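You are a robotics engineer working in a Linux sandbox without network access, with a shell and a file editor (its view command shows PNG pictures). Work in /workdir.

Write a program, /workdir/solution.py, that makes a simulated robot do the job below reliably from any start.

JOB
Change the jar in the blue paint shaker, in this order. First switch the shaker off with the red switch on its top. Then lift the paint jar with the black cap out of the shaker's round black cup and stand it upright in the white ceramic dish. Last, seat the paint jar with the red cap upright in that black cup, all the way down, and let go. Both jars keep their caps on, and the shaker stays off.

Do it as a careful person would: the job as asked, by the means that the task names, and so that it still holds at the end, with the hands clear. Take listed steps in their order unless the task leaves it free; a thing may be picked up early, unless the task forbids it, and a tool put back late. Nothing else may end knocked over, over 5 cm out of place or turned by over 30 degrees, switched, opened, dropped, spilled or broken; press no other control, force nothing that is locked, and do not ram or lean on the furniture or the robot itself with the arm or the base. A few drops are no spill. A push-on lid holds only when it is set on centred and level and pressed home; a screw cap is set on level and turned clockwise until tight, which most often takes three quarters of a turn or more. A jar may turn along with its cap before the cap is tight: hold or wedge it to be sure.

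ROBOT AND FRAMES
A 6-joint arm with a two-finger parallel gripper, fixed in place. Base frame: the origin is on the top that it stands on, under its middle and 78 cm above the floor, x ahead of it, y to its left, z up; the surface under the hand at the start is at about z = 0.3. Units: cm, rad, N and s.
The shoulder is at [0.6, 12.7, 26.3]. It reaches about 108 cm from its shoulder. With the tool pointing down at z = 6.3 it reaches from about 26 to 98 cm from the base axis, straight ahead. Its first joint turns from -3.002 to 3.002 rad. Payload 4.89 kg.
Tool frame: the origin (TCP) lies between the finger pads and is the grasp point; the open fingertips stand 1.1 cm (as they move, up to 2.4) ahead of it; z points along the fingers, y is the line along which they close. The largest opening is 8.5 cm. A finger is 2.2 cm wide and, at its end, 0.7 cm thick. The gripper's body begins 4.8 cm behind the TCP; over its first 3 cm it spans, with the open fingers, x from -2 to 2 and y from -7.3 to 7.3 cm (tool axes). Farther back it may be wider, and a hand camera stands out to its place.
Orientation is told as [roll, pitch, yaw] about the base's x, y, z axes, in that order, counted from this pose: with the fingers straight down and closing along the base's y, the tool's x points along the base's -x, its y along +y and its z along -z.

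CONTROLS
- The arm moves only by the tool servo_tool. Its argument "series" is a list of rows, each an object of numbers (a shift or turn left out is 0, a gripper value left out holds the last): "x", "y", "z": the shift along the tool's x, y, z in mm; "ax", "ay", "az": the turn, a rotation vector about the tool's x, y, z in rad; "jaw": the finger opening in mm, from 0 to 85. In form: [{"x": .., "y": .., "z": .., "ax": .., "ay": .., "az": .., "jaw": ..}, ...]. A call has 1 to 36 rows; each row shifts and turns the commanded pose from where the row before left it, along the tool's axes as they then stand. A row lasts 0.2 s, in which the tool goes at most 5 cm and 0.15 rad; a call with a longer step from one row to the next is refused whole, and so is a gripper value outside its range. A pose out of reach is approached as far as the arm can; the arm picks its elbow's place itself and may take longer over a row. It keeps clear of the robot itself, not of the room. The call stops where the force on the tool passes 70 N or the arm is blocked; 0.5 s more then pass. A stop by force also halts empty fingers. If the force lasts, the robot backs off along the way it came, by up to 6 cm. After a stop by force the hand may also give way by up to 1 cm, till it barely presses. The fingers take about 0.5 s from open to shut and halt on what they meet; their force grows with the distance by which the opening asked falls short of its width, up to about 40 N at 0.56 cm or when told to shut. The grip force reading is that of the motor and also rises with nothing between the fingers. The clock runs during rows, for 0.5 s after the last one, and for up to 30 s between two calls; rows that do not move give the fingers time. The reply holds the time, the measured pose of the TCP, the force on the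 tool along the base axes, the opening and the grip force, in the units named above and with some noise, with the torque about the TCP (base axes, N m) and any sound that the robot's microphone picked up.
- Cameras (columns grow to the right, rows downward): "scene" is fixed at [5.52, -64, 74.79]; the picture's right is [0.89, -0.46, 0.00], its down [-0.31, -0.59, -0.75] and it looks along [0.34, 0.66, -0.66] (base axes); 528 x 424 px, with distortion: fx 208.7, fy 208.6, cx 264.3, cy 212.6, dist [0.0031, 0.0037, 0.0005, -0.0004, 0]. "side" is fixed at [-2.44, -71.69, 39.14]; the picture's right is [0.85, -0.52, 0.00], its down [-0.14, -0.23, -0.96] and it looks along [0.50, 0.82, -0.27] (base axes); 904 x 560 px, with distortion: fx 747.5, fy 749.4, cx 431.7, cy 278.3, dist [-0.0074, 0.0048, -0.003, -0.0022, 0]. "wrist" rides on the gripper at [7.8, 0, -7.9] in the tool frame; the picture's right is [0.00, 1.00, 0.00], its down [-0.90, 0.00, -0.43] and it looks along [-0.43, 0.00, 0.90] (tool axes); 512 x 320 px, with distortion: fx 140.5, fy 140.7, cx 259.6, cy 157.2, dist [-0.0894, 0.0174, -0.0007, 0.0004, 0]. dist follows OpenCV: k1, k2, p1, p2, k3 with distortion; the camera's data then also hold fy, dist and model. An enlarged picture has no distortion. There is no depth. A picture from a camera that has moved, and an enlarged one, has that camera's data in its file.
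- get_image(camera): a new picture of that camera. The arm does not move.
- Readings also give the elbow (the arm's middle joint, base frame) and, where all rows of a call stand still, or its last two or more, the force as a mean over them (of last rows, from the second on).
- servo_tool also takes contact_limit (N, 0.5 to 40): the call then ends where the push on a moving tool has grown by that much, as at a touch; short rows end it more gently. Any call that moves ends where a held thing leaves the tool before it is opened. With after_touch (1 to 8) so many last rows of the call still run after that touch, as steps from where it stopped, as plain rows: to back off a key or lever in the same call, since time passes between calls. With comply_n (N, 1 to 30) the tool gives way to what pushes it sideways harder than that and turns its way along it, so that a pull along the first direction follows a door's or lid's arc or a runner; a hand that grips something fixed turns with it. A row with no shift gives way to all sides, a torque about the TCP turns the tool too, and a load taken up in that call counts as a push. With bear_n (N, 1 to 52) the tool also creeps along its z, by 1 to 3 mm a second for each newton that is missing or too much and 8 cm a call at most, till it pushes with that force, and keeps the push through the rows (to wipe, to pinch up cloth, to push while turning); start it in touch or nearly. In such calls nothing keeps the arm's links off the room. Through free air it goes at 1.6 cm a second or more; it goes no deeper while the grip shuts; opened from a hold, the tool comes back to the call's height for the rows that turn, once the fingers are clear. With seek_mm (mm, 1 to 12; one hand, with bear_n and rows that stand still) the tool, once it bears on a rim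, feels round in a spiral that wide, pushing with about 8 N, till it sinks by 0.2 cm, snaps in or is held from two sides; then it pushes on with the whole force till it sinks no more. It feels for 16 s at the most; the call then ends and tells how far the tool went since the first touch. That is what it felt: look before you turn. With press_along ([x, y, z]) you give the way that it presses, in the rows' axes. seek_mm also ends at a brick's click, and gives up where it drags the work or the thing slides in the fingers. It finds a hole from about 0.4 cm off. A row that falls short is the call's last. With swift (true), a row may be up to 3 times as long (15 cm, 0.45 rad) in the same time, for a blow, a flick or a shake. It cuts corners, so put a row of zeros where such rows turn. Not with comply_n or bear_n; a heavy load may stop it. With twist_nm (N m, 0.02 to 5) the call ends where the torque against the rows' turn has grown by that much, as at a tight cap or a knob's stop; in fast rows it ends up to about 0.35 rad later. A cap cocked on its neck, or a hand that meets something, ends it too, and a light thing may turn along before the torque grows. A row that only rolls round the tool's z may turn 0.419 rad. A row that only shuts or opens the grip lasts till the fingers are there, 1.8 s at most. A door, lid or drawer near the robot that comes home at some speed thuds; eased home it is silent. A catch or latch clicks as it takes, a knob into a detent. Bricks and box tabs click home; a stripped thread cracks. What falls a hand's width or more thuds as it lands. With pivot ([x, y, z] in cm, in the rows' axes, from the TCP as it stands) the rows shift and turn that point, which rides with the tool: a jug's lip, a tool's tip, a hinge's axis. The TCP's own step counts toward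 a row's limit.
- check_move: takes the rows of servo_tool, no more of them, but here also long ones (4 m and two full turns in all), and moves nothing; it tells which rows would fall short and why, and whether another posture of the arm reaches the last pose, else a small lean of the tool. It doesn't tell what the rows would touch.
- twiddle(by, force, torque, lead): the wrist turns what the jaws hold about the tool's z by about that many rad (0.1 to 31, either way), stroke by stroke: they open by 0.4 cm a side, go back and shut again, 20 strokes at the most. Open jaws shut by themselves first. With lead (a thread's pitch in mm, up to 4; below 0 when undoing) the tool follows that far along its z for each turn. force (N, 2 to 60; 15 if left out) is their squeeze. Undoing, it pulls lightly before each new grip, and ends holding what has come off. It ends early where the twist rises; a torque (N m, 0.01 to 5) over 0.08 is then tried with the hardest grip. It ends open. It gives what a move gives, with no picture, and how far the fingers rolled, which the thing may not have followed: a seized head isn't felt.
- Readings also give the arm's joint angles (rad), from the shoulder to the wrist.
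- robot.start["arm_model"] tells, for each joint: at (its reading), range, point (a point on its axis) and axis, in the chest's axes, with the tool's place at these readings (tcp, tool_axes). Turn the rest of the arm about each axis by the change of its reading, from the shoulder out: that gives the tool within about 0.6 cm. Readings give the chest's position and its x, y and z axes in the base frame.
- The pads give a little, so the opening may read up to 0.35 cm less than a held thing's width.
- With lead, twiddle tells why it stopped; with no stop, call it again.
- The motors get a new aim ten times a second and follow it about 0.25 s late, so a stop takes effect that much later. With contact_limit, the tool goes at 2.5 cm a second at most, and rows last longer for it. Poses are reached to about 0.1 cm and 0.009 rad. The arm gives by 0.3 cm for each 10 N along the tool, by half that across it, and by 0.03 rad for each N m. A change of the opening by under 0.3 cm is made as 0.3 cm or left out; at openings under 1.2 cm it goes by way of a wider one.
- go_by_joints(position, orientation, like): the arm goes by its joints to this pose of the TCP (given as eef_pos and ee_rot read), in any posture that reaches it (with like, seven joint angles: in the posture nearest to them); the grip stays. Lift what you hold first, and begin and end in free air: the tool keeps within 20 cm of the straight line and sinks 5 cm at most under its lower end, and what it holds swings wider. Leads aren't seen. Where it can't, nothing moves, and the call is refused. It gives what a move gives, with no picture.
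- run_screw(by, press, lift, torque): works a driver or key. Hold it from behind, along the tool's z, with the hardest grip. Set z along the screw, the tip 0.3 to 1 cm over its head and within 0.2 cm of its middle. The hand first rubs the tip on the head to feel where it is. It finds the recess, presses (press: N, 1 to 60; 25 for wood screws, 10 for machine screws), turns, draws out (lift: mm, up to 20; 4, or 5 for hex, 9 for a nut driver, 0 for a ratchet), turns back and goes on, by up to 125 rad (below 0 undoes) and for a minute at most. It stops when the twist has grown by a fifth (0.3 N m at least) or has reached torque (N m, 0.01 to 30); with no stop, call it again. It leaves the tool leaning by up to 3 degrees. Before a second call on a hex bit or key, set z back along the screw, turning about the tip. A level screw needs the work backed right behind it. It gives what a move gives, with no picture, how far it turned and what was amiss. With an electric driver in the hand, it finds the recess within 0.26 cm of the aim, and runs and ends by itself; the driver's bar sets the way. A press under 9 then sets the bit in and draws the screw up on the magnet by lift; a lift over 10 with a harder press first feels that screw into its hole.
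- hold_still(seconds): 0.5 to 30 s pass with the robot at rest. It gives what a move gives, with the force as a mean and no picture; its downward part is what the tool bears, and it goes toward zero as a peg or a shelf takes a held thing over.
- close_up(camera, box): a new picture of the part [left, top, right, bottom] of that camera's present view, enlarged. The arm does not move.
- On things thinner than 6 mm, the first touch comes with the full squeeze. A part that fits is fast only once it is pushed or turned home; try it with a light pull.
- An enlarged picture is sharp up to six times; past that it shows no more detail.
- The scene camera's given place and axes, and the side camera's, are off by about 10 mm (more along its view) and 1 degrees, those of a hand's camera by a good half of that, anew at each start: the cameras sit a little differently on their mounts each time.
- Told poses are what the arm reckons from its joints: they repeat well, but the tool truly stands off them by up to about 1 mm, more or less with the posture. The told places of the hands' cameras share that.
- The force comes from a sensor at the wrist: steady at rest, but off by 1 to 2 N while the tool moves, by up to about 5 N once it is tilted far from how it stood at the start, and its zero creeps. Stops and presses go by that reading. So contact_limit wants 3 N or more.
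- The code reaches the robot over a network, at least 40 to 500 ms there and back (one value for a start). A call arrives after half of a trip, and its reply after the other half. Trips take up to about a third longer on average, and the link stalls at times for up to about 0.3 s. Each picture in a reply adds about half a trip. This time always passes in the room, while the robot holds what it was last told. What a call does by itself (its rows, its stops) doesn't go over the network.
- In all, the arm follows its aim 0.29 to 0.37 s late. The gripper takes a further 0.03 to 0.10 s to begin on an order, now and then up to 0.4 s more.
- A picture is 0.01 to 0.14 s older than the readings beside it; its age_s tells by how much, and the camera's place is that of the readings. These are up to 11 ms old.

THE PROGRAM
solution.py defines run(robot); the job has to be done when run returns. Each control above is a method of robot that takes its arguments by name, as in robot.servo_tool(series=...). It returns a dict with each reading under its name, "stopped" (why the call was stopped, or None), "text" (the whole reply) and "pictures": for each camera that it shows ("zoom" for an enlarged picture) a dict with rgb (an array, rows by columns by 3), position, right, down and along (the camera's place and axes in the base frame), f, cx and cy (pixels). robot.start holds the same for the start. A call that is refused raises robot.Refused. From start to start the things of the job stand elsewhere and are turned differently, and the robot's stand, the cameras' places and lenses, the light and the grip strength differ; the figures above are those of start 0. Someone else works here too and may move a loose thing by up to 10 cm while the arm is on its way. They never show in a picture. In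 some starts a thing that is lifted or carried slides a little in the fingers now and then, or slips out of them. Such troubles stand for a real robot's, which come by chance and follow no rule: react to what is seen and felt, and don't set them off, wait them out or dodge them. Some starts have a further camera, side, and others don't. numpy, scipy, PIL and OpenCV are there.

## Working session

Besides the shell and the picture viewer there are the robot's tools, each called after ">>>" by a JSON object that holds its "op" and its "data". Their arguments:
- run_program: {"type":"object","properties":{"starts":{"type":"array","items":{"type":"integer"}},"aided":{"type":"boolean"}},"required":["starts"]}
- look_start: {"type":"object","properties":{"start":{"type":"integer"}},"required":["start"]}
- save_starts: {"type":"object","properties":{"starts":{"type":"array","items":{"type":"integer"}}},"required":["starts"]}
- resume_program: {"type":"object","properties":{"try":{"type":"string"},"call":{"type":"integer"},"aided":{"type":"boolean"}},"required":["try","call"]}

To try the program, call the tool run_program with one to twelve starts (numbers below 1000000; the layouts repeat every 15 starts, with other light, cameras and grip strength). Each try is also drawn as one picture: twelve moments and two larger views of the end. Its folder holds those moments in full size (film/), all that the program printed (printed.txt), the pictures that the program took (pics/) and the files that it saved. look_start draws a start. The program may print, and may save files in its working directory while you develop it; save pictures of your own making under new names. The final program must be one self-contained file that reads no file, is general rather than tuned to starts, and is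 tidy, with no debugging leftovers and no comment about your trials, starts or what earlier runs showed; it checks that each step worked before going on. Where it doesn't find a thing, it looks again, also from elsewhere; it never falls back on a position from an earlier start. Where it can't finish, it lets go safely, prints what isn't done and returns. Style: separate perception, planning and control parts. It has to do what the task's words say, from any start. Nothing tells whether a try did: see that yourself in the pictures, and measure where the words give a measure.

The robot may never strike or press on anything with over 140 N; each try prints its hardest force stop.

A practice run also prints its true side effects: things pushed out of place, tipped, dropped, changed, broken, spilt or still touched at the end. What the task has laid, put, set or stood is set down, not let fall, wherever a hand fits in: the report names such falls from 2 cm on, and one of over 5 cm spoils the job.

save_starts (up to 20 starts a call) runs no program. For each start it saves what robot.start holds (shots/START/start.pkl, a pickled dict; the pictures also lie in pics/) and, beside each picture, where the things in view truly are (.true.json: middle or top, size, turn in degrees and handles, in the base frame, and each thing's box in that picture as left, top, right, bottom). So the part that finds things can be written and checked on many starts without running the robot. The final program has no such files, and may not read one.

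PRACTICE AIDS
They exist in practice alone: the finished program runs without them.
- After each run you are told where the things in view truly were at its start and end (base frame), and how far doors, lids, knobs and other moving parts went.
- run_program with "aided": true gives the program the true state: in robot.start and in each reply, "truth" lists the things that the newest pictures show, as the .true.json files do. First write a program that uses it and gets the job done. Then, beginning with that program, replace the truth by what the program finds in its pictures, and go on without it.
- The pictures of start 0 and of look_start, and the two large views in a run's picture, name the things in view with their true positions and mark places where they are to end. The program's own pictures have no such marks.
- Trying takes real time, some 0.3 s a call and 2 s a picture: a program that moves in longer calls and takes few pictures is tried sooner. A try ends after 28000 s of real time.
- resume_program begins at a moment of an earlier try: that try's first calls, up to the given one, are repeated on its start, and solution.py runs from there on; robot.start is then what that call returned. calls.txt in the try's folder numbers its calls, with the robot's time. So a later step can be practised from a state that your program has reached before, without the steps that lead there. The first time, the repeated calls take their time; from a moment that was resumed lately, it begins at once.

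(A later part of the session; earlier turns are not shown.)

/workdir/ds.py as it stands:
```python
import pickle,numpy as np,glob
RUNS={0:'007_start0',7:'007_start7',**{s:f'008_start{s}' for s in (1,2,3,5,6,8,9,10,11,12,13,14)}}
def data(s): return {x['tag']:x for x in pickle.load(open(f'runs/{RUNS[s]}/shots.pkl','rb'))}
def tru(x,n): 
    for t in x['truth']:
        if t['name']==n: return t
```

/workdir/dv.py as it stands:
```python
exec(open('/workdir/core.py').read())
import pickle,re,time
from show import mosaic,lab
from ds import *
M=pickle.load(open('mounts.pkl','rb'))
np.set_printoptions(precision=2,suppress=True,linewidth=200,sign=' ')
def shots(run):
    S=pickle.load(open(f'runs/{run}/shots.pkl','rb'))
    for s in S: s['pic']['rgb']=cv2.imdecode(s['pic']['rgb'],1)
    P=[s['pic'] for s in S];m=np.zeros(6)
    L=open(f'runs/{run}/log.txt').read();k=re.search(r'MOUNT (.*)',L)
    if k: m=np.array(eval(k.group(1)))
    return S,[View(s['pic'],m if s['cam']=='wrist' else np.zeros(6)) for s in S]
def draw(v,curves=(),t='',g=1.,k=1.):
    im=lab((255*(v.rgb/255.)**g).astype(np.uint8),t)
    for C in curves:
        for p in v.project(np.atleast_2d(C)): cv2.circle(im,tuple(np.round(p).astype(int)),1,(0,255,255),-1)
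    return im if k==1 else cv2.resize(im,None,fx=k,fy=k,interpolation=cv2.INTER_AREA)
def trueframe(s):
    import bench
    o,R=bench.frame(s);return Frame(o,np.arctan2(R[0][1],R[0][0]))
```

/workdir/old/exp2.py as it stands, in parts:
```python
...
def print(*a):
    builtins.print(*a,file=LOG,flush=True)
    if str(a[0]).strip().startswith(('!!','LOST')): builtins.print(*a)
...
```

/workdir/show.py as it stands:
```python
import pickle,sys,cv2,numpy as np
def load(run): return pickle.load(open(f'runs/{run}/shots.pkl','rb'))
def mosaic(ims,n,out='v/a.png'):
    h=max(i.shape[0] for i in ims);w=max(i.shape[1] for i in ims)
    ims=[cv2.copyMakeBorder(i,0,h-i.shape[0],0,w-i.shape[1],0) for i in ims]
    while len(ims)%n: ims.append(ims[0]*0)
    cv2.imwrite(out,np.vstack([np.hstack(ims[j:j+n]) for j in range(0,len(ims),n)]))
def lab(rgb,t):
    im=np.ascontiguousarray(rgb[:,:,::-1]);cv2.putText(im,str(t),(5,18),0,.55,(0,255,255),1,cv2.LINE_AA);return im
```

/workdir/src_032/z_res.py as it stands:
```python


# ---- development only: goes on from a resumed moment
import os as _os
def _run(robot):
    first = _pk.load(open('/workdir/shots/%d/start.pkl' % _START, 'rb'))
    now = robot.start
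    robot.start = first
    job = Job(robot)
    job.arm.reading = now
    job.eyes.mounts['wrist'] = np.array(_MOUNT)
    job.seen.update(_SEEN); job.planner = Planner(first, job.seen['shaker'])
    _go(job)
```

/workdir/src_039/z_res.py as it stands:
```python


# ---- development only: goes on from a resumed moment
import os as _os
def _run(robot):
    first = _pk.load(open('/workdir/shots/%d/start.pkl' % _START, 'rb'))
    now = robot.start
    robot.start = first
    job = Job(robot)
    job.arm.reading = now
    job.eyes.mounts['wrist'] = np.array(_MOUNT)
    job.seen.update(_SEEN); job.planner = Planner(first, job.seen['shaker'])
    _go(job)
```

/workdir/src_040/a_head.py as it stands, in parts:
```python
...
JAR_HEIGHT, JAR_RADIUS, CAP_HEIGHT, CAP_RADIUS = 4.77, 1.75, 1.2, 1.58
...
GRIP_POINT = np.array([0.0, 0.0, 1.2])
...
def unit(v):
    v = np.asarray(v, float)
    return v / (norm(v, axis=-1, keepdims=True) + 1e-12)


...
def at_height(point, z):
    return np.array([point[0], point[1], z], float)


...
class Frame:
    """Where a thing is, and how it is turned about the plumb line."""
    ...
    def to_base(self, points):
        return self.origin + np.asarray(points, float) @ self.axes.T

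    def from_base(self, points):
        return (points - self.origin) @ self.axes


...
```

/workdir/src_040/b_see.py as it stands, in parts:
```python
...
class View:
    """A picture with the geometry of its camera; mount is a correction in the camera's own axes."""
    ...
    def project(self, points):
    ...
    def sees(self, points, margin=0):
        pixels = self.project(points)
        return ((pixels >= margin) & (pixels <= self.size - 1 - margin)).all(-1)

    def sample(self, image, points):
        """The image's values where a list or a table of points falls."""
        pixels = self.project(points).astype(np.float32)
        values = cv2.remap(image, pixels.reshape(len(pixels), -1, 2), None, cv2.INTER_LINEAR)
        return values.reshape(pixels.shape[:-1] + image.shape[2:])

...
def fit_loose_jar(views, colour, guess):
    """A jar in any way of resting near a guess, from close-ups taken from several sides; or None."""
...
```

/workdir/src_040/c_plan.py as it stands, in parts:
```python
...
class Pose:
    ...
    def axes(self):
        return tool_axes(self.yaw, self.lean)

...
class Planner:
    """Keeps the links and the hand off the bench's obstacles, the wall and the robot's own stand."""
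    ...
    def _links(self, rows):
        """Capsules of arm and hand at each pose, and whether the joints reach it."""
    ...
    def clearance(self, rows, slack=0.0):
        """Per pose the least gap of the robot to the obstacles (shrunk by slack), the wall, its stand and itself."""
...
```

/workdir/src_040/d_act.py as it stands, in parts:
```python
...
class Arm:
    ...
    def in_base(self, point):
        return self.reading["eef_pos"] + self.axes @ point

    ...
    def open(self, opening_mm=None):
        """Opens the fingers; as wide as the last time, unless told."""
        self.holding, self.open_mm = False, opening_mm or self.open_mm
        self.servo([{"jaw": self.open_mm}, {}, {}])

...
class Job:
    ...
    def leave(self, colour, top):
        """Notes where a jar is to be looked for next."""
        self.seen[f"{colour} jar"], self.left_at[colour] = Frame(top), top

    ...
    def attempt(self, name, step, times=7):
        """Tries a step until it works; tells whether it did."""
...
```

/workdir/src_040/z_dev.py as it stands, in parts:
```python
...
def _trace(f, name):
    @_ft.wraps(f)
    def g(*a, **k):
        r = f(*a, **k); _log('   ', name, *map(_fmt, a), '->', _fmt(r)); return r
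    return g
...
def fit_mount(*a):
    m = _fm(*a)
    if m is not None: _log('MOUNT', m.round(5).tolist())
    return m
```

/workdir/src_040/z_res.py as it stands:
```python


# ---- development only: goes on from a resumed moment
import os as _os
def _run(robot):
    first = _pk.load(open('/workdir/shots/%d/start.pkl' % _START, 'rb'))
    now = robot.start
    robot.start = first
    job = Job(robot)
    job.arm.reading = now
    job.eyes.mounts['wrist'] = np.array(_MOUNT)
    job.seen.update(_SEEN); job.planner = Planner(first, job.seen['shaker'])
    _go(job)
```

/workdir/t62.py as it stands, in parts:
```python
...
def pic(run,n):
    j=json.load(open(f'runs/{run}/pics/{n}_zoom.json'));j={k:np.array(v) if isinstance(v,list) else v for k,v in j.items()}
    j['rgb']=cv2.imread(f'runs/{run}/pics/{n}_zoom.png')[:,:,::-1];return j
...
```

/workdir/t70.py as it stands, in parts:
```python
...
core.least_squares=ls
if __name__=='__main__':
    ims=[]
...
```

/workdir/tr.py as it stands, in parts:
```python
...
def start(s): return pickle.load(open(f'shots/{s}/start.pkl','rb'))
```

```bash
cd /workdir && cat src/b_see.py
```

```text
# ---------------------------------------------------------------- perception

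class View:
    """A picture with the geometry of its camera; mount is a correction in the camera's own axes."""

    def __init__(self, picture, mount=(0.0,) * 6):
        self.rgb = np.ascontiguousarray(picture["rgb"])
        self.size = np.array(self.rgb.shape[1::-1])
        told = np.array([picture["right"], picture["down"], picture["along"]], float).T
        self.place = picture["position"] + told @ mount[:3]
        self.axes = told @ Rotation.from_rotvec(mount[3:]).as_matrix()
        self.focal = np.array([picture["f"], picture.get("fy", picture["f"])])
        self.middle = np.array([picture["cx"], picture["cy"]]) - 0.5
        self.dist = np.array(picture.get("dist", np.zeros(5)), float)

    def project(self, points):
        local = (points - self.place) @ self.axes
        x, y = np.moveaxis(local[..., :2] / np.maximum(local[..., 2:], 1e-3), -1, 0)
        if self.dist.any():
            k1, k2, p1, p2, k3 = self.dist
            rr = np.minimum(x * x + y * y, 9.0)
            radial = 1 + rr * (k1 + rr * (k2 + rr * k3))
            x, y = (x * radial + 2 * p1 * x * y + p2 * (rr + 2 * x * x),
                    y * radial + p1 * (rr + 2 * y * y) + 2 * p2 * x * y)
        return np.clip(np.stack([x, y], -1) * self.focal + self.middle, -9999, 9999)

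    def sees(self, points, margin=0):
        pixels = self.project(points)
        return ((pixels >= margin) & (pixels <= self.size - 1 - margin)).all(-1)

    def sample(self, image, points):
        """The image's values where a list or a table of points falls."""
        pixels = self.project(points).astype(np.float32)
        values = cv2.remap(image, pixels.reshape(len(pixels), -1, 2), None, cv2.INTER_LINEAR)
        return values.reshape(pixels.shape[:-1] + image.shape[2:])

    def log_colour(self, blur):
        return np.log(cv2.GaussianBlur(self.rgb.astype(np.float32), (0, 0), blur) + 10)

    def facing(self, point):
        """Axes at a point: level and toward the camera, across that, and up."""
        toward = unit(at_height(self.place - point, 0) + [1e-6, 0, 0])
        return np.c_[toward, np.cross(UP, toward), UP]

    def rising_ray(self, point):
        """The step from a point toward the camera that gains 1 cm of height."""
        return (self.place - point) / (self.place - point)[2]

    def silhouette(self, points, count):
        """Points spread evenly along the outline of a convex body, given points of its surface."""
        pixels = self.project(points)
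        hull = cv2.convexHull(pixels.astype(np.float32), returnPoints=False)[:, 0]
        hull = np.r_[hull, hull[0]]
        run = np.r_[0, np.cumsum(norm(np.diff(pixels[hull], axis=0), axis=1))]
        even = np.linspace(0, run[-1], count, endpoint=False)
        return np.array([np.interp(even, run, column) for column in points[hull].T]).T


class Edges:
    """Tells how well outlines follow the colour steps in a view."""

    def __init__(self, view, blur):
        self.view, self.reach, self.image = view, 1.2 * blur, view.log_colour(blur)

    def score(self, outlines):
        """A value from 0 to 1 for each case; an outline is a table of points with a row for each case."""
        return np.concatenate([self._steps(outline) for outline in outlines], axis=1).mean(1)

    def _steps(self, outline):
        pixels = self.view.project(outline)
        along = np.gradient(pixels, axis=1)
        across = self.reach * along[..., ::-1] * [1, -1] / (norm(along, axis=-1, keepdims=True) + 1e-9)
        a, b = (cv2.remap(self.image, (pixels + side * across).astype(np.float32), None, cv2.INTER_LINEAR,
                          borderMode=cv2.BORDER_REPLICATE) for side in (1, -1))
        step = norm(a - b, axis=-1)
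        return step / (step + 0.2) * ((pixels > 0) & (pixels < self.view.size - 1)).all(-1)


class Grain:
    """Tells how well the edges in a view run along an outline; edges that cross it count against it."""

    def __init__(self, view, blur):
        image = view.log_colour(blur)
        slope = 2.4 * blur * (np.gradient(image, axis=1) + 1j * np.gradient(image, axis=0))
        size = norm(slope, axis=-1)
        field = (slope ** 2).sum(-1) / (size * (size + 0.2) + 1e-9)
        self.view, self.field = view, np.dstack([field.real, field.imag]).astype(np.float32)

    def score(self, outline, tangents):
        across = -(tangents @ [1, 1j]) ** 2
        return (self.view.sample(self.field, outline) * np.c_[across.real, across.imag]).sum(-1).mean(-1)


def best_of(score, rows):
    values = np.concatenate([score(part) for part in np.array_split(rows, len(rows) // 4000 + 1)])
    return rows[np.argmax(values)], values.max()


def climb(score, guess, span, counts=9, rounds=5):
    """The best parameters near a guess and their score, by ever finer grids; score takes rows of them."""
    best, span = np.array(guess, float), np.array(span, float)
    for _ in range(rounds):
        counts = np.where(span > 0, counts, 1)
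        best, value = best_of(score, lattice(best - span, best + span, counts))
        span, counts = span * 2.2 / np.maximum(counts - 1, 1), 5
    return best, value


def tints(view):
    """For each pixel, how much it looks like each of the job's colours."""
    def ramp(values, low, high):
        return np.clip((values - low) / (high - low), 0, 1).astype(np.float32)

    r, g, b = np.moveaxis(view.log_colour(0.7), -1, 0)
    return {"blue": ramp(b - r, -0.05, 0.15) * ramp(b - g, 0.45, 0.3),
            "red": ramp(r - g, 0.4, 0.65) * ramp(g - b, 0.85, 0.6),
            "reddish": ramp(r - g, 0.27, 0.45) * ramp(g - b, 0.85, 0.6),
            "black": ramp(np.maximum(r, b) - np.percentile(r, 80), -0.45, -0.7) * ramp(r - g, 0.85, 0.6)}


def level_grid(middle, half, pitch):
    """A square table of points in the level plane through middle."""
    ticks = np.arange(-half, half + pitch / 2, pitch)
    x, y = np.meshgrid(ticks, ticks)
    return np.stack([x, y, 0 * x], -1) + middle


def peaks(values, grid, least, count):
    """The places of the highest local maxima, best first."""
    found = (values == maximum_filter(values, 11)) & (values > least)
    return grid[found][np.argsort(-values[found])[:count]]


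def correlate(values, kernel):
    return cv2.filter2D(values.astype(np.float32), -1, kernel.astype(np.float32), borderType=cv2.BORDER_CONSTANT)


def standing_out(view, tint, grid):
    """For each point of a level grid, how much more tinted than its surroundings a disc of four cells' radius is."""
    plan, seen = view.sample(tint, grid), view.sees(grid)
    reach = norm(level_grid(0, 7, 1), axis=-1)
    inner, outer = (correlate(plan * seen, mask) / np.maximum(correlate(seen, mask), 0.6 * mask.sum())
                    for mask in (reach <= 3.6, (reach > 5) & (reach <= 7)))
    return inner - outer


def blobs(view, tint, radius, middle, half, count):
    """Places on middle's level where a tinted disc of about this radius stands out."""
    grid = level_grid(middle, half, radius / 4)
    return peaks(standing_out(view, tint, grid), grid, 0.2, count)


def shared_blobs(views, colour, near):
    """Places at any height where all views show a tinted blob of a jar's size; plain and near ones first."""
    grids = np.array([level_grid(at_height(near, z), 35, JAR_RADIUS / 4) for z in np.arange(1.8, 11, 1.4)])
    tinted = [tints(view)[colour] for view in views]
    votes = np.min([[standing_out(view, tint, grid) for grid in grids] for view, tint in zip(views, tinted)], axis=0)
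    return peaks(votes / (1 + norm((grids - near)[..., :2], axis=-1) / 25), grids, 0.15, 4)


def circles(view, radius, middle, half, count):
    """Places on middle's level round which edges follow a circle of this radius."""
    grid = level_grid(middle, half, radius / 12)
    plan = np.log(cv2.GaussianBlur(view.sample(view.rgb, grid).astype(np.float32), (0, 0), 1.0) + 10)
    slope = np.gradient(plan, axis=1) + 1j * np.gradient(plan, axis=0)
    field = (slope ** 2).sum(-1) / ((abs(slope) ** 2).sum(-1) + 0.05 ** 2) * view.sees(grid, 3)
    spoke = level_grid(0, 14, 1) @ [1, 1j, 0]
    band = np.clip(1.5 - abs(abs(spoke) - 12), 0, 1)
    kernel = np.exp(2j * np.angle(spoke)) * band / band.sum()
    return peaks(correlate(field.real, kernel.real) + correlate(field.imag, kernel.imag), grid, 0.35, count)


def placed(points, rows):
    """Points of a thing's own frame in the base frame, once for each row of (x, y, yaw)."""
    flat = (points[:, 0] + 1j * points[:, 1]) * np.exp(1j * rows[:, 2:3]) + rows[:, :1] + 1j * rows[:, 1:2]
    return np.stack([flat.real, flat.imag, np.broadcast_to(points[:, 2], flat.shape)], -1)


def shared_specks(first, second, grid):
    """Rays, each in its camera's axes, to specks that both views show near the grid's level."""
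    def texture(view):
        grey = np.log(view.sample(view.rgb, grid).astype(np.float32).mean(2) + 10)
        band = cv2.GaussianBlur(grey, (0, 0), 1.2) - cv2.GaussianBlur(grey, (0, 0), 8)
        return (128 + 120 * np.tanh(5 * band)).astype(np.uint8)

    def flow(source, target, cells):
        return cv2.calcOpticalFlowPyrLK(source, target, cells, None, winSize=(21, 21), maxLevel=4)[0]

    a, b = texture(first), texture(second)
    shared = (first.sees(grid, 15) & second.sees(grid, 15)).astype(np.uint8)
    corners = cv2.goodFeaturesToTrack(a, 250, 0.03, 10, mask=shared, blockSize=7)
    if corners is None:
        return np.zeros((2, 0, 3))
    found = flow(a, b, corners)
    good = norm(flow(b, a, found) - corners, axis=2)[:, 0] < 0.5
    steps = np.array([grid[0, 1], grid[1, 0]]) - grid[0, 0]
    return [(grid[0, 0] + cells[good, 0] @ steps - view.place) @ view.axes
            for view, cells in ((first, corners), (second, found))]


def fit_mount(pictures, spots):
    """How the wrist camera sits off its told place, from pictures and the spot each shows; None if that is unsure."""
    pairs = [(i, j) for i, j in combinations(range(len(pictures)), 2) if apart(spots[i], spots[j]) < 1]
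    grids, mount = [level_grid(spot, 18, 0.07) for spot in spots], np.zeros(6)

    def misses(trial, specks):
        views = [View(picture, trial) for picture in pictures]
        gaps = [unit(np.cross(a @ views[i].axes.T, b @ views[j].axes.T)) @ (views[i].place - views[j].place)
                for (i, j), (a, b) in zip(pairs, specks)]
        return np.concatenate(gaps + [trial / [30, 30, 30, 0.6, 0.6, 0.6]])

    for _ in range(3):
        specks = [shared_specks(View(pictures[i], mount), View(pictures[j], mount), grids[i]) for i, j in pairs]
        fit = least_squares(misses, mount, args=(specks,), loss="cauchy", f_scale=0.03,
                            x_scale=[1, 1, 1, 0.03, 0.03, 0.03])
        mount = fit.x
    return mount if np.sum(abs(fit.fun) < 0.05) > max(60, 0.4 * len(fit.fun)) else None


def fit_shaker(view, guess, yaws):
    """The shaker's frame in a close-up, and how far its blue top, red rocker and black cup agree with it."""
    tint = tints(view)
    tint["black"] *= 1 - tint["blue"]
    top = lattice((-6.2, -4.2, 4.7), (3.0, 4.2, 4.7), (7, 7, 1))
    parts = {"blue": top[(norm(top[:, :2], axis=1) > 2.9) & (norm(top - ROCKER, axis=1) > 1.6)],
             "reddish": ROCKER + lattice((-0.6, -0.4, 0), (0.6, 0.4, 0), (3, 2, 1)),
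             "black": ring(1.9, count=10) + 6.5 * UP}

    def shares(rows):
        return np.array([view.sample(tint[name], placed(points, rows)).mean(1) for name, points in parts.items()])

    cases = lattice((-5, -5, yaws[0]), (5, 5, yaws[1]), (21, 21, 49)) + at_height(guess, 0)
    best = best_of(lambda rows: [2, 1, 1] @ shares(rows), cases)[0]
    ball = np.vstack([ring(0.7 * np.cos(a), count=16) + 0.7 * np.sin(a) * UP for a in np.linspace(-1.5, 1.5, 9)])
    housing = (lattice(HOUSING[0] + 0.7, HOUSING[1] - 0.7, (2, 2, 2))[:, None] + ball).reshape(-1, 3)
    rocker = ROCKER + lattice((-1.0, -0.62, -0.5), (1.0, 0.62, 0.1), (2, 2, 2))
    for blur, span in ((3.0, (0.9, 0.9, 0.15)), (1.3, (0.25, 0.25, 0.04))):
        edges, frame = Edges(view, blur), Frame(at_height(best, 0), best[2])
        outlines = [frame.from_base(view.silhouette(frame.to_base(body), count))
                    for body, count in ((housing, 80), (rocker, 20))]
        best = climb(lambda rows: edges.score([placed(line, rows) for line in outlines]), best, span, rounds=4)[0]
    return Frame(at_height(best, 0), best[2]), shares(best[None]).prod()


def fit_cup(view, guess, rise):
    """The middle of the cup's mouth within rise of the guess's height, from its rim and its foot; or None."""
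    axes, edges = view.facing(guess), Edges(view, 1.2)
    arcs = [(ring(radius, -half, half, count) - drop * UP) @ axes.T for radius, drop, half, count in
            ((2.33, 0.0, 1.9, 40), (1.95, 0.0, 1.5, 30), (2.33, 2.37, 1.3, 30))]

    def score(rows):
        return edges.score([arc + (guess + rows @ axes.T)[:, None] for arc in arcs])

    axes[:, 2] = view.rising_ray(guess)
    rough = climb(score, np.zeros(3), (1.0, 1.0, 0), 41, 2)[0]
    best, fit = climb(score, rough, (0.1, 0.1, rise), (7, 7, 9))
    return guess + axes @ best if fit > 0.3 else None


def cap_skin(view, top):
    """Points about a cap's top: on its near wall, and on the top itself, which glare may pale."""
    wall = np.vstack([ring(CAP_RADIUS, -0.9, 0.9, 10) - drop * UP for drop in (0.4, 0.8)])
    return np.vstack([wall @ view.facing(top).T, ring(1.2, count=14)])


def fit_cap(view, colour, guess, aside, rise):
    """The middle of a level cap's top within aside of the guess's ray and rise of its height, or None."""
    axes = view.facing(guess)
    axes[:, 2] = view.rising_ray(guess)
    rim, skin, tint = ring(CAP_RADIUS), cap_skin(view, guess), tints(view)[colour]

    def score(edges, rows):
        tops = (guess + rows @ axes.T)[:, None]
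        return edges.score([tops + rim]) + 0.3 * view.sample(tint, tops + skin).mean(1)

    coarse, fine = Edges(view, 2.2), Edges(view, 1.2)
    span = np.array([aside, aside, rise])
    best = climb(partial(score, coarse), np.zeros(3), span, 2 * (span / [0.2, 0.2, 0.6]).astype(int) + 3, 2)[0]
    top = guess + axes @ climb(partial(score, fine), best, (0.15, 0.15, 0.5), 7)[0]
    on, inside, outside = fine.score([top + np.array([1, 0.85, 1.15])[:, None, None] * rim])
    return top if on - (inside + outside) / 2 > 0.2 and view.sample(tint, top + skin).mean() > 0.53 else None


def jar_outline(view, middle, top_to_foot, pitch):
    """Points that show of a jar's outline, its tangents in the picture there, and points on the cap's near side."""
    across = unit(np.cross(top_to_foot, view.place - middle) + 1e-6)
    axes = np.array([np.cross(across, top_to_foot), across, top_to_foot])

    def skin(shape, *arc):
        return middle + np.vstack([ring(radius, *arc) + (drop - JAR_HEIGHT / 2) * UP for radius, drop in shape]) @ axes

    near, far = (view.silhouette(skin(shape, 0, 2 * np.pi, 36), int(girth / pitch))
                 for shape, girth in ((CAP_SHAPE, 11), (GLASS_SHAPE, 13)))
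    if top_to_foot @ (view.place - middle) > 0:
        near, far = far, near
    cover = view.project(near).astype(np.float32)
    shows = [True] * len(near) + [cv2.pointPolygonTest(cover, tuple(p), False) < 0 for p in view.project(far)]
    tangents = np.vstack([unit(np.roll(p, -1, 0) - np.roll(p, 1, 0)) for p in map(view.project, (near, far))])
    return np.vstack([near, far])[shows], tangents[shows], skin(((1.5, 0.3), (1.5, 0.9)), -1, 1, 4)


def fit_loose_jar(views, colour, guess):
    """A jar in any way of resting near a guess, from close-ups taken from several sides; or None."""
    coarse, fine = ([Grain(view, max(1.0, blur * view.focal[0] / norm(view.place - guess))) for view in views]
                    for blur in (0.16, 0.06))
    tinted = [tints(view)[colour] for view in views]

    def best_shift(grains, pitch, middle, axis, shifts):
        score = np.where(middle[2] + shifts[:, 2] < 1.5 + 0.7 * abs(axis[2]), -9.0, 0.0)  # sunk into the bench
        for grain, tint in zip(grains, tinted):
            outline, tangents, skin = jar_outline(grain.view, middle, axis, pitch)
            score += grain.score(outline + shifts[:, None], tangents)
            score += 0.3 * grain.view.sample(tint, skin + shifts[:, None]).mean(1)
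        return score.max() / len(views), middle + shifts[np.argmax(score)], axis

    def refined(fit):
        for grains, step in ((coarse, 0.2), (coarse, 0.2), (coarse, 0.1), (fine, 0.1), (fine, 0.1), (fine, 0.05)):
            shifts = step * lattice((-1.5,) * 3, (1.5,) * 3, (5, 5, 5))
            fit = max((best_shift(grains, 0.25, fit[1], unit(fit[2] + step * way), shifts)
                       for way in np.vstack([np.zeros(3), np.eye(3), -np.eye(3)])), key=itemgetter(0))
        return fit

    shifts = lattice((-2.4, -2.4, -3.0), (2.4, 2.4, 1.8), (15, 15, 11))
    axes = np.vstack([ring(np.sin(tilt), count=round(16 * np.sin(tilt)) or 1) - np.cos(tilt) * UP
                      for tilt in np.linspace(0, np.pi, 9)])
    rough = sorted((best_shift(coarse, 0.7, guess, axis, shifts) for axis in axes), key=itemgetter(0))
    score, middle, axis = max(map(refined, rough[-8:]), key=itemgetter(0))
    return LooseJar(middle, axis) if score > 0.57 else None


def is_empty_cup(jar, cup):
    """The empty cup looks like a black jar, but like one that is sunk into the cup's wall."""
    return apart(jar.middle, cup) < 3 and jar.middle[2] < CUP_RIM - 0.1 + 0.9 * np.sin(jar.tilt)


def fit_tipped_jar(view, guess, hinge):
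    """The middle of the top and the axis of a nearly upright jar, which may have tipped about a level hinge."""
    axes = np.c_[np.cross(hinge, UP), hinge, UP]
    to_near_side = view.facing(guess).T @ axes
    outlines = [ring(CAP_RADIUS, count=90)] + [(ring(radius, -1.2, 1.2, 20) - drop * UP) @ to_near_side
                                               for radius, drop in JAR_BANDS]

    def score(edges, rows):
        tipped = Rotation.from_rotvec(rows[:, 3:] * [0, -1, 0]).as_matrix()
        fit = edges.score([guess + (line @ tipped + rows[:, None, :3]) @ axes.T for line in outlines])
        return fit - abs(rows[:, 2:]) @ [0.015, 0.15]

    coarse, fine = Edges(view, 2.5), Edges(view, 1.2)
    rough = [climb(partial(score, coarse), (0, 0, z, 0), span, (9, 5, 7, 9), 2)[0]
             for z in (0.2, -0.7, -1.6) for span in ((0.6, 0.3, 0.45, 0), (0.8, 0.3, 0.45, 0.4))]
    fits = [climb(partial(score, fine), row, (0.25, 0.1, 0.25, 0.05), 7, 4) for row in rough]
    best = max(fits, key=lambda fit: fit[1])[0]
    return guess + axes @ best[:3], Rotation.from_rotvec(best[3] * hinge).apply(UP)


def fit_rim(view, guess, half_arc, span):
    """The middle of the dish's floor, if the part of its rim toward the camera shows; else None."""
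    edges, arc = Edges(view, 1.5), ring(DISH_RADIUS, -half_arc, half_arc) @ view.facing(guess).T
    best, fit = climb(lambda rows: edges.score([rows[:, None] + arc]), at_height(guess, DISH_RIM), (span, span, 0), 15)
    return at_height(best, DISH_FLOOR) if fit > 0.62 else None


def fit_dish(view, guess):
    """The middle of the dish's floor in a close-up, if a white bowl of its size is there; else None."""
    colour = view.log_colour(1.0)
    for middle in circles(view, DISH_RADIUS, at_height(guess, DISH_RIM), 9, 2):
        r, g, b = np.percentile(view.sample(colour, np.vstack([ring(3.2), ring(4.0)]) + middle - UP), 65, axis=0)
        around = np.median(view.sample(colour, ring(7.5) + at_height(middle, 0))[:, 2])
        if -0.5 < b - r < 0.15 and abs(r - g) < 0.22 and b > around + 0.05:
            return fit_rim(view, middle, np.pi, 0.5)
    return None


class Eyes:
    """Takes pictures and finds the job's things in them; a finder yields what it finds, likeliest first."""

    def __init__(self, robot, arm):
        self.robot, self.arm = robot, arm
        self.cameras = sorted(robot.start["pictures"], key=lambda name: name != "wrist")
        self.mounts = {camera: np.zeros(6) for camera in self.cameras}
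        wrist = View(robot.start["pictures"]["wrist"])
        self.wrist_in_tool = arm.in_tool(wrist.place), arm.axes.T @ wrist.axes

    def look(self, camera="wrist"):
        return View(self.robot.get_image(camera=camera)["pictures"][camera], self.mounts[camera])

    def enlarged(self, point, half, camera="wrist"):
        """An enlarged picture that shows the room for about half cm above and below a point."""
        picture = dict(self.robot.start["pictures"][camera])
        if camera == "wrist":
            place, axes = self.wrist_in_tool
            picture["position"] = self.arm.in_base(place)
            picture["right"], picture["down"], picture["along"] = (self.arm.axes @ axes).T
        view = View(picture, self.mounts[camera])
        share = 2.2 * half * view.focal[1] / norm(point - view.place) / view.size[1]
        reach = np.clip(share, 1 / 6, 1) * view.size / 2
        middle = np.clip(view.project(point), reach, view.size - reach)
        box = [int(round(side)) for side in np.r_[middle - reach, middle + reach]]
        return self.robot.close_up(camera=camera, box=box)["pictures"]["zoom"]

    def close_up(self, point, half, camera="wrist"):
        return View(self.enlarged(point, half, camera), self.mounts[camera])

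    @staticmethod
    def _area(near, z):
        """Middle and half width of the level square to search: round a thing's last place, or all within reach."""
        return (z * UP, 100) if near is None else (at_height(near.origin, z), 22)

    def weighed_shakers(self, camera, near=None):
        """The shaker's frame, with a weight for how sure its place is."""
        view = self.look(camera)
        yaws = (-np.pi, np.pi) if near is None else (near.yaw - 1, near.yaw + 1)
        for place in blobs(view, tints(view)["blue"], 5.5, *self._area(near, 4), count=4):
            frame, fit = fit_shaker(self.close_up(place + UP, 9, camera), place, yaws)
            if fit > 0.2:
                sight = view.place - place
                yield frame, (fit * sight[2] / (sight @ sight)) ** 2

    def shakers(self, camera, near=None):
        return (frame for frame, _ in self.weighed_shakers(camera, near))

    def cup(self, shaker, rise):
        return fit_cup(self.close_up(shaker.to_base(7 * UP), 4.5), shaker.to_base(CUP_RIM * UP), rise)

    def dishes(self, camera, near=None):
        for place in circles(self.look(camera), DISH_RADIUS, *self._area(near, DISH_RIM), count=3):
            middle = fit_dish(self.close_up(place, 10, camera), place)
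            if middle is not None:
                yield Frame(middle)

    def cap(self, colour, guess):
        """The top of a standing jar that is expected close under the hand."""
        return fit_cap(self.close_up(guess - UP, 4.5), colour, guess, 1.0, 1.2)

    def jars(self, colour, camera, near=None):
        """Standing jars, each as a frame at the middle of its top."""
        top = None if near is None else self.cap(colour, near.origin)
        if top is not None:
            yield Frame(top)
        view = self.look(camera)
        for z in (JAR_HEIGHT, CUP_FLOOR + JAR_HEIGHT):
            for place in blobs(view, tints(view)[colour], JAR_RADIUS, *self._area(near, z), count=3):
                top = fit_cap(self.close_up(place, 5, camera), colour, place, 2.0, 0 if near is None else 2.8)
                if top is not None:
                    yield Frame(top)

    def held_jar(self, colour):
        """The foot and the axis of the jar in the fingers."""
        guess = self.arm.in_base(GRIP_POINT) + GRIP_BELOW_TOP * UP
        view = self.close_up(guess - 2.5 * UP, 4.5)
        top, axis = fit_tipped_jar(view, guess, unit(at_height(self.arm.axes[:, 1], 0)))
        if view.sample(tints(view)[colour], top + cap_skin(view, top)).mean() < 0.3:
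            return None
        return top - JAR_HEIGHT * axis, axis

    def tilt(self, top):
        """How far the jar with that top leans toward the wrist camera or away from it."""
        view = self.close_up(top - UP, 4.5)
        return np.arccos(fit_tipped_jar(view, top, view.facing(top)[:, 1])[1][2])
```

```bash
cd /workdir && ls runs/040_start158/pics | grep png | head -24 | tr '\n' ' '; cat > t82.py <<'E'
from t62 import *
r='040_start158'
import glob
names=[f.split('/')[-1][:3] for f in sorted(glob.glob(f'runs/{r}/pics/*_zoom.png'))][:16]
for n in names:
    p=pic(r,n);print(n,p['position'],p['along'])
E
python t82.py
```

```text
000_scene.png 000_side.png 000_wrist.png 001_wrist.png 002_zoom.png 003_scene.png 004_zoom.png 005_side.png 006_zoom.png 012_zoom.png 015_zoom.png 019_zoom.png 023_zoom.png 024_wrist.png 025_zoom.png 026_wrist.png 027_zoom.png 030_wrist.png 031_zoom.png 040_zoom.png 043_zoom.png 045_zoom.png 048_zoom.png 051_zoom.png 002 [ 32.53 -17.54  44.37] [ 0.43 -0.   -0.9 ]
004 [ 39.62 -49.35  74.49] [-0.25  0.43 -0.87]
006 [120.76 -57.29  37.94] [-0.79  0.58 -0.18]
012 [ 46.39 -25.15  32.  ] [ 0.04 -0.43 -0.9 ]
015 [ 39.01 -26.32  21.95] [ 0.61 -0.49 -0.62]
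019 [ 39.37 -33.69  31.91] [ 0.43  0.05 -0.9 ]
023 [ 42.42 -29.14  26.45] [ 0.18 -0.15 -0.97]
025 [ 42.42 -29.14  26.45] [ 0.18 -0.15 -0.97]
027 [ 42.42 -29.14  26.45] [ 0.18 -0.15 -0.97]
031 [ 73.16  12.85  23.54] [ 0.3  0.3 -0.9]
040 [ 67.33  11.57  22.02] [ 0.31  0.3  -0.9 ]
043 [ 67.33  11.56  22.02] [ 0.31  0.3  -0.9 ]
045 [ 67.33  11.56  22.02] [ 0.31  0.3  -0.9 ]
048 [ 82.79  17.06  20.72] [-0.48  0.43 -0.76]
051 [ 83.12  16.92  20.09] [-0.48  0.42 -0.77]
054 [ 83.04  16.88  16.67] [-0.48  0.42 -0.77]
```

```bash
cd /workdir && cat > t82.py <<'E'
from t62 import *
r='040_start158'
P=[pic(r,n) for n in('012','015','019','023')]
v=View(P[1]);ray=v.axes@np.r_[(v.size/2-v.middle)/v.focal,1];spot=v.place+ray*(0.2-v.place[2])/ray[2]
m=fit_mount(P,[spot]*4);print(m.round(4).tolist())
V=[View(pic(r,n),m) for n in('122','124','126')]
j=fit_loose_jar(V,'red',np.array([87,3,1.8]));F=Frame([75.7,23.4,0],np.radians(45))
print(j.middle,F.from_base(j.middle),np.degrees([j.tilt,j.yaw-F.yaw]))
open('src/z_r158.py','w').write(f'''_START, _MOUNT = 158, {m.round(4).tolist()}
_SEEN = {{'shaker': Frame([75.7, 23.4, 0], np.radians(45)), 'dish': Frame([30.1, -33.4, .4]), 'black jar': Frame([29.9, -33.2, 5.2])}}
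def _go(job):
    job.leave('red', at_height(job.arm.in_base(GRIP_POINT), JAR_HEIGHT))
    print(job.attempt('seat', job.seat_red_jar, times=1))
Planner.toppled_grip = _trace(Planner.toppled_grip, 'toppled_grip')
''')
E
python t82.py; ./mk.sh src/z_dev.py src/z_res.py src/z_r158.py
```

```text
[0.0019, -0.4206, -0.2223, -0.0114, 0.002, 0.0022]
[ 86.89   3.23   1.98] [ -6.35 -22.17   1.98] [  90.    116.38]
1355 core.py
```

>>> {"op": "resume_program", "data": {"try": "040_start158", "call": 92, "aided": true}}

```text
start 158: the program ran to its end; ended at 194 s after 17 calls; force stops 0; side effects: paint red was dropped, not set down; picture: runs/042_start158/film.png
truly, at the start (base frame, cm): paint shaker switch middle [74.0, 17.9, 5.1], turned to 14.0 degrees (shut -14.0, open 14.0); black paint jar middle [75.8, 23.1, 7.8], turned -60.0 degrees; thinner dish middle [30.1, -33.4, 1.2], turned 98.0 degrees; red paint jar middle [53.7, -15.5, 2.5], turned -45.0 degrees; shaker well top [75.8, 23.1, 5.6], turned -58.0 degrees; red paint jar cap middle [53.7, -15.5, 4.5], turned -45.0 degrees; rear left wheel middle [41.2, -4.7, 2.5], turned to -0.0 degrees (shut 0.0, open 360.0); cocktail stick middle [54.7, -2.2, 0.4], turned -45.0 degrees; wax tin middle [59.1, -30.0, 0.8], turned -45.0 degrees; model fire truck middle [34.6, 6.4, 4.4], turned -44.0 degrees; boom rest middle [27.2, 13.6, 7.5], turned -44.0 degrees
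truly, at the end (base frame, cm): paint shaker switch middle [74.0, 17.9, 5.1], turned to -14.0 degrees (shut -14.0, open 14.0); black paint jar middle [29.9, -33.2, 2.6], turned 92.0 degrees; thinner dish middle [30.1, -33.4, 1.2], turned 98.0 degrees; red paint jar middle [87.0, 3.0, 1.8], turned 72.0 degrees; shaker well top [75.8, 23.1, 5.6], turned -64.0 degrees; stirring stick middle [84.7, -3.1, 6.6], turned -45.0 degrees; stirring stick middle [83.9, -2.9, 6.4], turned -41.0 degrees; stirring stick middle [85.2, -3.8, 6.6], turned -62.0 degrees; red paint jar cap middle [88.8, 2.4, 1.8], turned 72.0 degrees; bench lamp switch middle [93.3, 5.6, 2.7], turned to 14.0 degrees (shut -14.0, open 14.0); brush pot middle [83.4, -4.2, 4.3], turned -45.0 degrees; boom turntable middle [73.2, 3.2, 3.0], turned -45.0 degrees; styrene strip middle [103.1, -3.1, 15.9], turned -46.0 degrees; bench lamp plug middle [90.0, 22.2, 15.0], turned -45.0 degrees; wooden stand middle [73.2, 3.2, 1.4], turned -45.0 degrees; bench lamp cord middle [89.6, 18.9, 3.6]
truly, parts that move: paint shaker switch turns from -14 (shut) to 14 (open) degrees: 14 at the start, -14 to 14 on the way, -14 at the end; rear left wheel turns from 0 (shut) to 360 (open) degrees: -0 at the start, -0 to -0 on the way, -0 at the end; shaker cup turns from 0 (shut) to 360 (open) degrees: 73787.4 at the start, 73787.4 to 93221.5 on the way, 93221.2 at the end; boom turns from 0 (shut) to 45 (open) degrees: 0 at the start, 0 to 0 on the way, 0 at the end; boom extension slides from 0 (shut) to 150 (open) mm: 0 at the start, 0 to 0 on the way, 0 at the end; top left parts cabinet drawer slides from 0 (shut) to 125 (open) mm: 0 at the start, 0 to 0 on the way, 0 at the end; bench lamp switch turns from -14 (shut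) to 14 (open) degrees: 14 at the start, 14 to 14 on the way, 14 at the end
Trying to seat: the hand met something.
False
```

```bash
cd /workdir && cut -c1-200 runs/042_start158/log.txt | tail -32; cat > t83.py <<'E'
from dv import *
F=Frame([75.7,23.4,0],np.radians(45))
S,V=shots('042_start158')
T={}
for s in S:
    for t in s['truth'] or []: T[t['name']+str(np.round(t.get('centre',[0])[0]))]=t
for n,t in T.items():
    if 'centre' in t: print(n,F.from_base(np.array(t['centre'])),t.get('size'))
E
python t83.py
```

```text
# leave red [81.4   2.09  4.77]
# attempt seat .
# seat_red_jar
# pick_up red
# set_right red
# find_loose red
# views_from (P(78.29 4.24 14.86 y-1.52 l0.25), P(79.23 2.82 14.86 y-0.32 l0.25), P(77.63 2.24 14.86 y0.88 l0.25)) .
# travel P(78.29 4.24 14.86 y-1.52 l0.25)
  [1] servo 24  t 151.3 [78.29, 4.23, 14.84] F [0.7, -0.4, -0.3] op 5.38 0.0   
# travel P(79.23 2.82 14.86 y-0.32 l0.25)
  [3] servo 13  t 155.2 [79.27, 2.82, 14.93] F [-0.4, -0.4, -0.3] op 5.38 0.1   
# travel P(77.63 2.24 14.86 y0.88 l0.25)
  [5] servo 13  t 159.0 [77.61, 2.3, 14.89] F [-0.5, -0.4, -0.4] op 5.38 0.1   
# views_from (P(84.38 6.71 14.86 y-1.98 l0.25), P(86.69 7.16 14.86 y-0.78 l0.25), P(83.86 6.36 14.86 y0.02 l0.25)) .
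# travel P(84.38 6.71 14.86 y-1.98 l0.25)
  [7] servo 26  t 165.8 [84.39, 6.76, 14.81] F [0.0, -0.7, -0.6] op 5.38 0.0   
# travel P(86.69 7.16 14.86 y-0.78 l0.25)
  [9] servo 13  t 169.6 [86.78, 7.11, 14.82] F [0.0, -0.5, -0.7] op 5.38 0.1   
# travel P(83.86 6.36 14.86 y0.02 l0.25)
  [11] servo 9  t 172.7 [83.86, 6.37, 14.94] F [-0.4, -0.4, -0.7] op 5.38 0.0   
    fit_loose_jar (V3, V4, V5) red [86.22  3.41  1.8 ] -> .
# leave red [86.9   3.21  4.29]
# stand_up red .
    toppled_grip . . [ 30.1 -33.4   0.4] [ 29.9 -33.2   5.2] -> (P(86.57 3.47 3.12 y-0.66 l0.36), 54, None)
# travel P(86.57 3.47 14.82 y-0.66 l0.36)
  [13] servo 28 10 t 183.3 [86.45, 3.48, 14.79] F [-0.4, -0.1, -0.9] op 5.38 0.0   
  [14] servo 3  t 184.7 [86.46, 3.5, 14.81] F [-0.4, -0.1, -0.9] op 5.38 0.1   
  [15] servo 24 8 t 189.7 [86.61, 3.53, 5.75] F [-0.2, 0.6, 0.4] op 5.38 0.1 stopped in row 21: the force on the tool changed by as much as was asked; the commanded po  
!! TROUBLE the hand met something
# back_off
  [16] servo 3  t 191.2 [86.49, 3.49, 5.81] F [0.3, 0.1, 0.0] op 5.38 0.2   
  [17] servo 10  t 194.0 [86.48, 3.5, 14.82] F [0.2, -0.8, -1.0] op 5.38 0.1   
paint shaker switch74.0 [-5.09 -2.69  5.1 ] None
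black paint jar30.0 [-72.41  -7.64   2.6 ] [3.5, 3.5, 4.4]
thinner dish30.0 [-72.41  -7.92   1.2 ] [10.0, 9.8, 2.5]
red paint jar87.0 [ -6.43 -22.42   1.8 ] [3.5, 3.5, 4.4]
stirring stick84.0 [-12.52 -23.83   6.8 ] [0.6, 0.2, 13.5]
stirring stick85.0 [-12.59 -26.16   6.8 ] [0.6, 0.2, 13.5]
boom turntable73.0 [-16.05 -12.52   3.  ] [5.8, 5.8, 5.0]
wooden stand73.0 [-16.05 -12.52   1.4 ] [4.0, 4.0, 2.2]
brush pot83.0 [-14.07 -24.96   4.3 ] [6.6, 6.6, 8.5]
red paint jar cap89.0 [ -5.59 -24.11   1.8 ] [3.3, 3.3, 1.2]
boom66.0 [-16.05  -1.91   4.9 ] None
model ladder69.0 [-12.45  -2.97   0.5 ] [17.0, 1.7, 0.3]
bench lamp switch93.0 [ -0.14 -25.03   2.7 ] None
model ladder70.0 [-10.25  -2.47   0.5 ] [17.0, 1.7, 0.3]
rinsing jar75.0 [-26.02 -25.03   4.3 ] [6.4, 6.4, 8.6]
bench lamp plug90.0 [  9.26 -10.96  15.  ] [3.6, 4.0, 4.3]
bench lamp cord90.0 [  6.65 -13.01   3.6 ] None
shaker cup76.0 [-0.14 -0.28  6.1 ] None
styrene strip103.0 [  0.64 -38.11  15.9 ] [1.6, 11.0, 0.3]
```

```bash
cd /workdir && cat > t84.py <<'E'
from dv import *
import json,glob
F=Frame([75.7,23.4,0],np.radians(45));m=np.array([0.0019,-0.4206,-0.2223,-0.0114,0.002,0.0022])
def wv(f):
    j=json.load(open(f[:-3]+'json'));j={k:np.array(v) if isinstance(v,list) else v for k,v in j.items()}
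    j['rgb']=cv2.imread(f)[:,:,::-1];return View(j,m)
if __name__=='__main__':
    V=[wv(f) for f in sorted(glob.glob('runs/040_start158/pics/*_wrist.png'))]
    k=10
    xs=np.arange(15,-85,-1/k);ys=np.arange(55,-55,-1/k)
    G=np.stack(np.meshgrid(xs,ys,indexing='ij'),-1);G=F.to_base(np.dstack([G,0*G[...,0]]))
    best=np.full(G.shape[:2],-9.);im=np.zeros(G.shape,np.uint8)
    for v in V:
        p=v.project(G);ok=v.sees(G,3)&((p[...,1]<170)|((abs(p[...,0]-260)>130)&(p[...,1]<215)))&((G-v.place)@v.axes[:,2]>3)
        q=np.where(ok,unit(v.place-G)[...,2]-norm(v.place-G,axis=-1)/200,-9);t=q>best
        im[t]=v.sample(v.rgb,G)[t];best[t]=q[t]
    im=np.ascontiguousarray((255*(im[:,:,::-1]/255.)**.75).astype(np.uint8))
    for x in range(10,-85,-10): cv2.line(im,(0,(15-x)*k),(1100,(15-x)*k),(255,255,0),1);cv2.putText(im,str(x),(2,(15-x)*k-2),0,.5,(0,255,255),1)
    for y in range(50,-55,-10): cv2.line(im,((55-y)*k,0),((55-y)*k,1000),(255,255,0),1);cv2.putText(im,str(y),((55-y)*k+2,14),0,.5,(0,255,255),1)
    cv2.imwrite('m.png',im)
E
python t84.py
```

```text
(no output)
```

View /workdir/m.png

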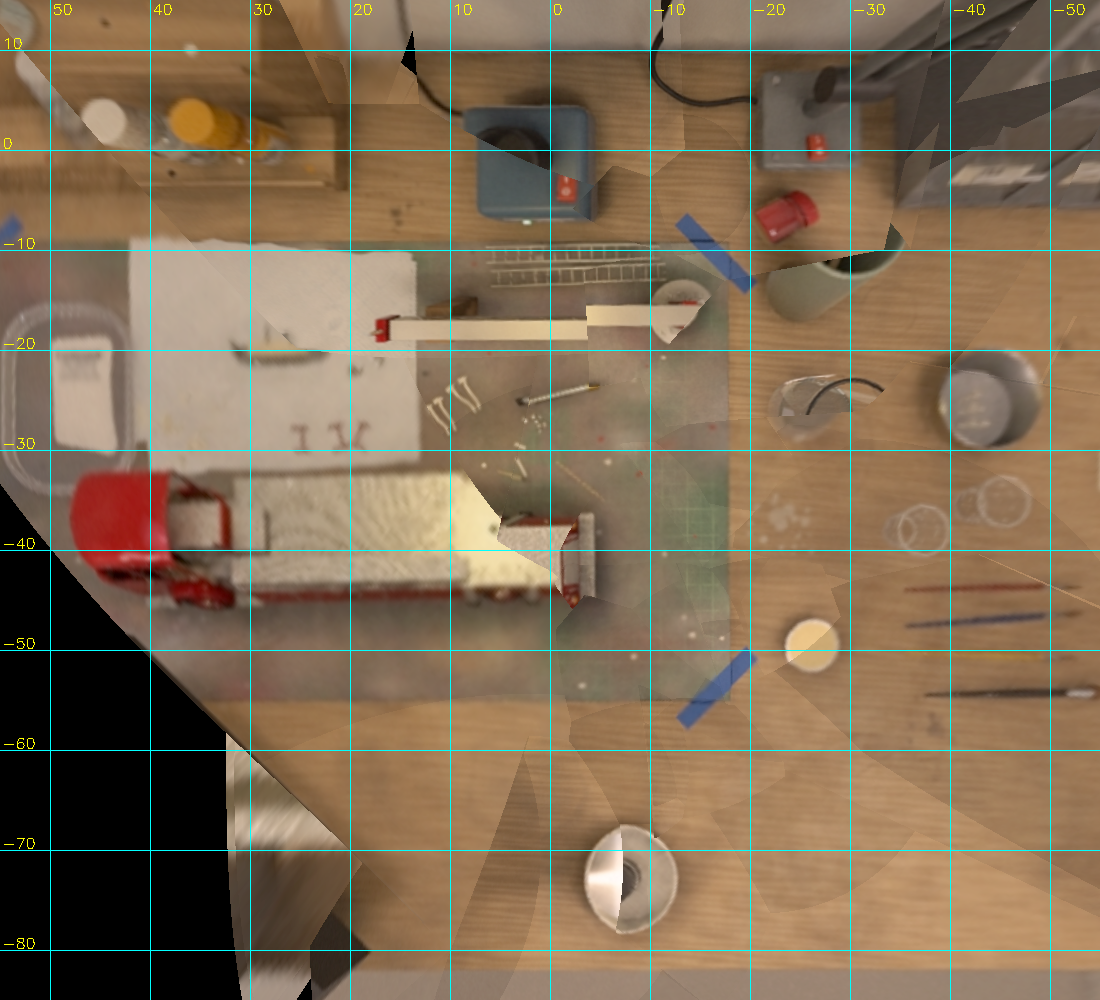

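```bash
cd /workdir && cat > t85.py <<'E'
from dv import *
F=Frame([75.7,23.4,0],np.radians(45))
st=pickle.load(open('shots/158/start.pkl','rb'));P=Planner(st,F)
def cyl(p,c,r,h): return np.hypot(np.maximum(np.hypot(p[...,0]-c[0],p[...,1]-c[1])-r,0),np.maximum(p[...,2]-h,0))
for z in (7,6.5,6,5.75,5,4,3.12):
    row=np.array([[86.57,3.5,z,-.66,.36]]);arm,hand,_=P._links(row)
    print(z,P.clearance(row),[round(float(cyl(F.from_base(np.linspace(a,b,9)),(-14,-25),3.3,8.5).min()-r),2) for a,b,r in hand])
print(P.hand)
E
python t85.py; sed -n '/^\S/p' runs/042_start158/log.txt | tail -1; python - <<'E'
import json,glob
for s in (158,0,4,7):
  for f in glob.glob(f'/workdir/shots/{s}/pics/*.true.json'):
    for t in json.load(open(f))['things']:
        if any(k in t['name'] for k in('stirring','cabinet','lamp','tin','rack','can')): print(s,t)
E
```

```text
7 [-1.17] [3.81, 9.84, 6.85, 1.84, 0.53, 2.94]
6.5 [-1.07] [3.5, 9.53, 6.42, 1.39, 0.53, 2.94]
6 [-1.1] [3.21, 9.22, 6.01, 0.96, 0.53, 2.94]
5.75 [-1.1] [3.07, 9.07, 5.8, 0.76, 0.53, 2.94]
5 [-1.02] [2.7, 8.65, 5.21, 0.19, 0.53, 2.94]
4 [-1.23] [2.3, 8.15, 4.46, -0.36, 0.53, 2.94]
3.12 [-1.48] [2.07, 7.76, 3.86, -0.47, 0.53, 2.94]
24.22003166780426
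# back_off
158 {'name': 'wax tin', 'centre': [59.1, -30.0, 0.8], 'size': [5.2, 5.2, 1.5], 'yaw': -45.0, 'tilt': 0, 'foot_top_z': [0.0, 1.5], 'box': [218, 164, 232, 179]}
158 {'name': 'wax tin', 'centre': [59.1, -30.0, 0.8], 'size': [5.2, 5.2, 1.5], 'yaw': -45.0, 'tilt': 0, 'foot_top_z': [0.0, 1.5], 'box': [248, 528, 306, 572]}
158 {'name': 'wax tin', 'centre': [59.1, -30.0, 0.8], 'size': [5.2, 5.2, 1.5], 'yaw': -45.0, 'tilt': 0, 'foot_top_z': [0.0, 1.5], 'box': [347, 304, 367, 323]}
4 {'name': 'wax tin', 'centre': [59.0, -30.1, 0.8], 'size': [5.2, 5.2, 1.5], 'yaw': -45.0, 'tilt': 0, 'foot_top_z': [0.0, 1.5], 'box': [244, 163, 261, 179]}
4 {'name': 'wax tin', 'centre': [59.0, -30.1, 0.8], 'size': [5.2, 5.2, 1.5], 'yaw': -45.0, 'tilt': 0, 'foot_top_z': [0.0, 1.5], 'box': [352, 512, 408, 562]}
4 {'name': 'wax tin', 'centre': [59.0, -30.1, 0.8], 'size': [5.2, 5.2, 1.5], 'yaw': -45.0, 'tilt': 0, 'foot_top_z': [0.0, 1.5], 'box': [242, 163, 253, 173]}
```

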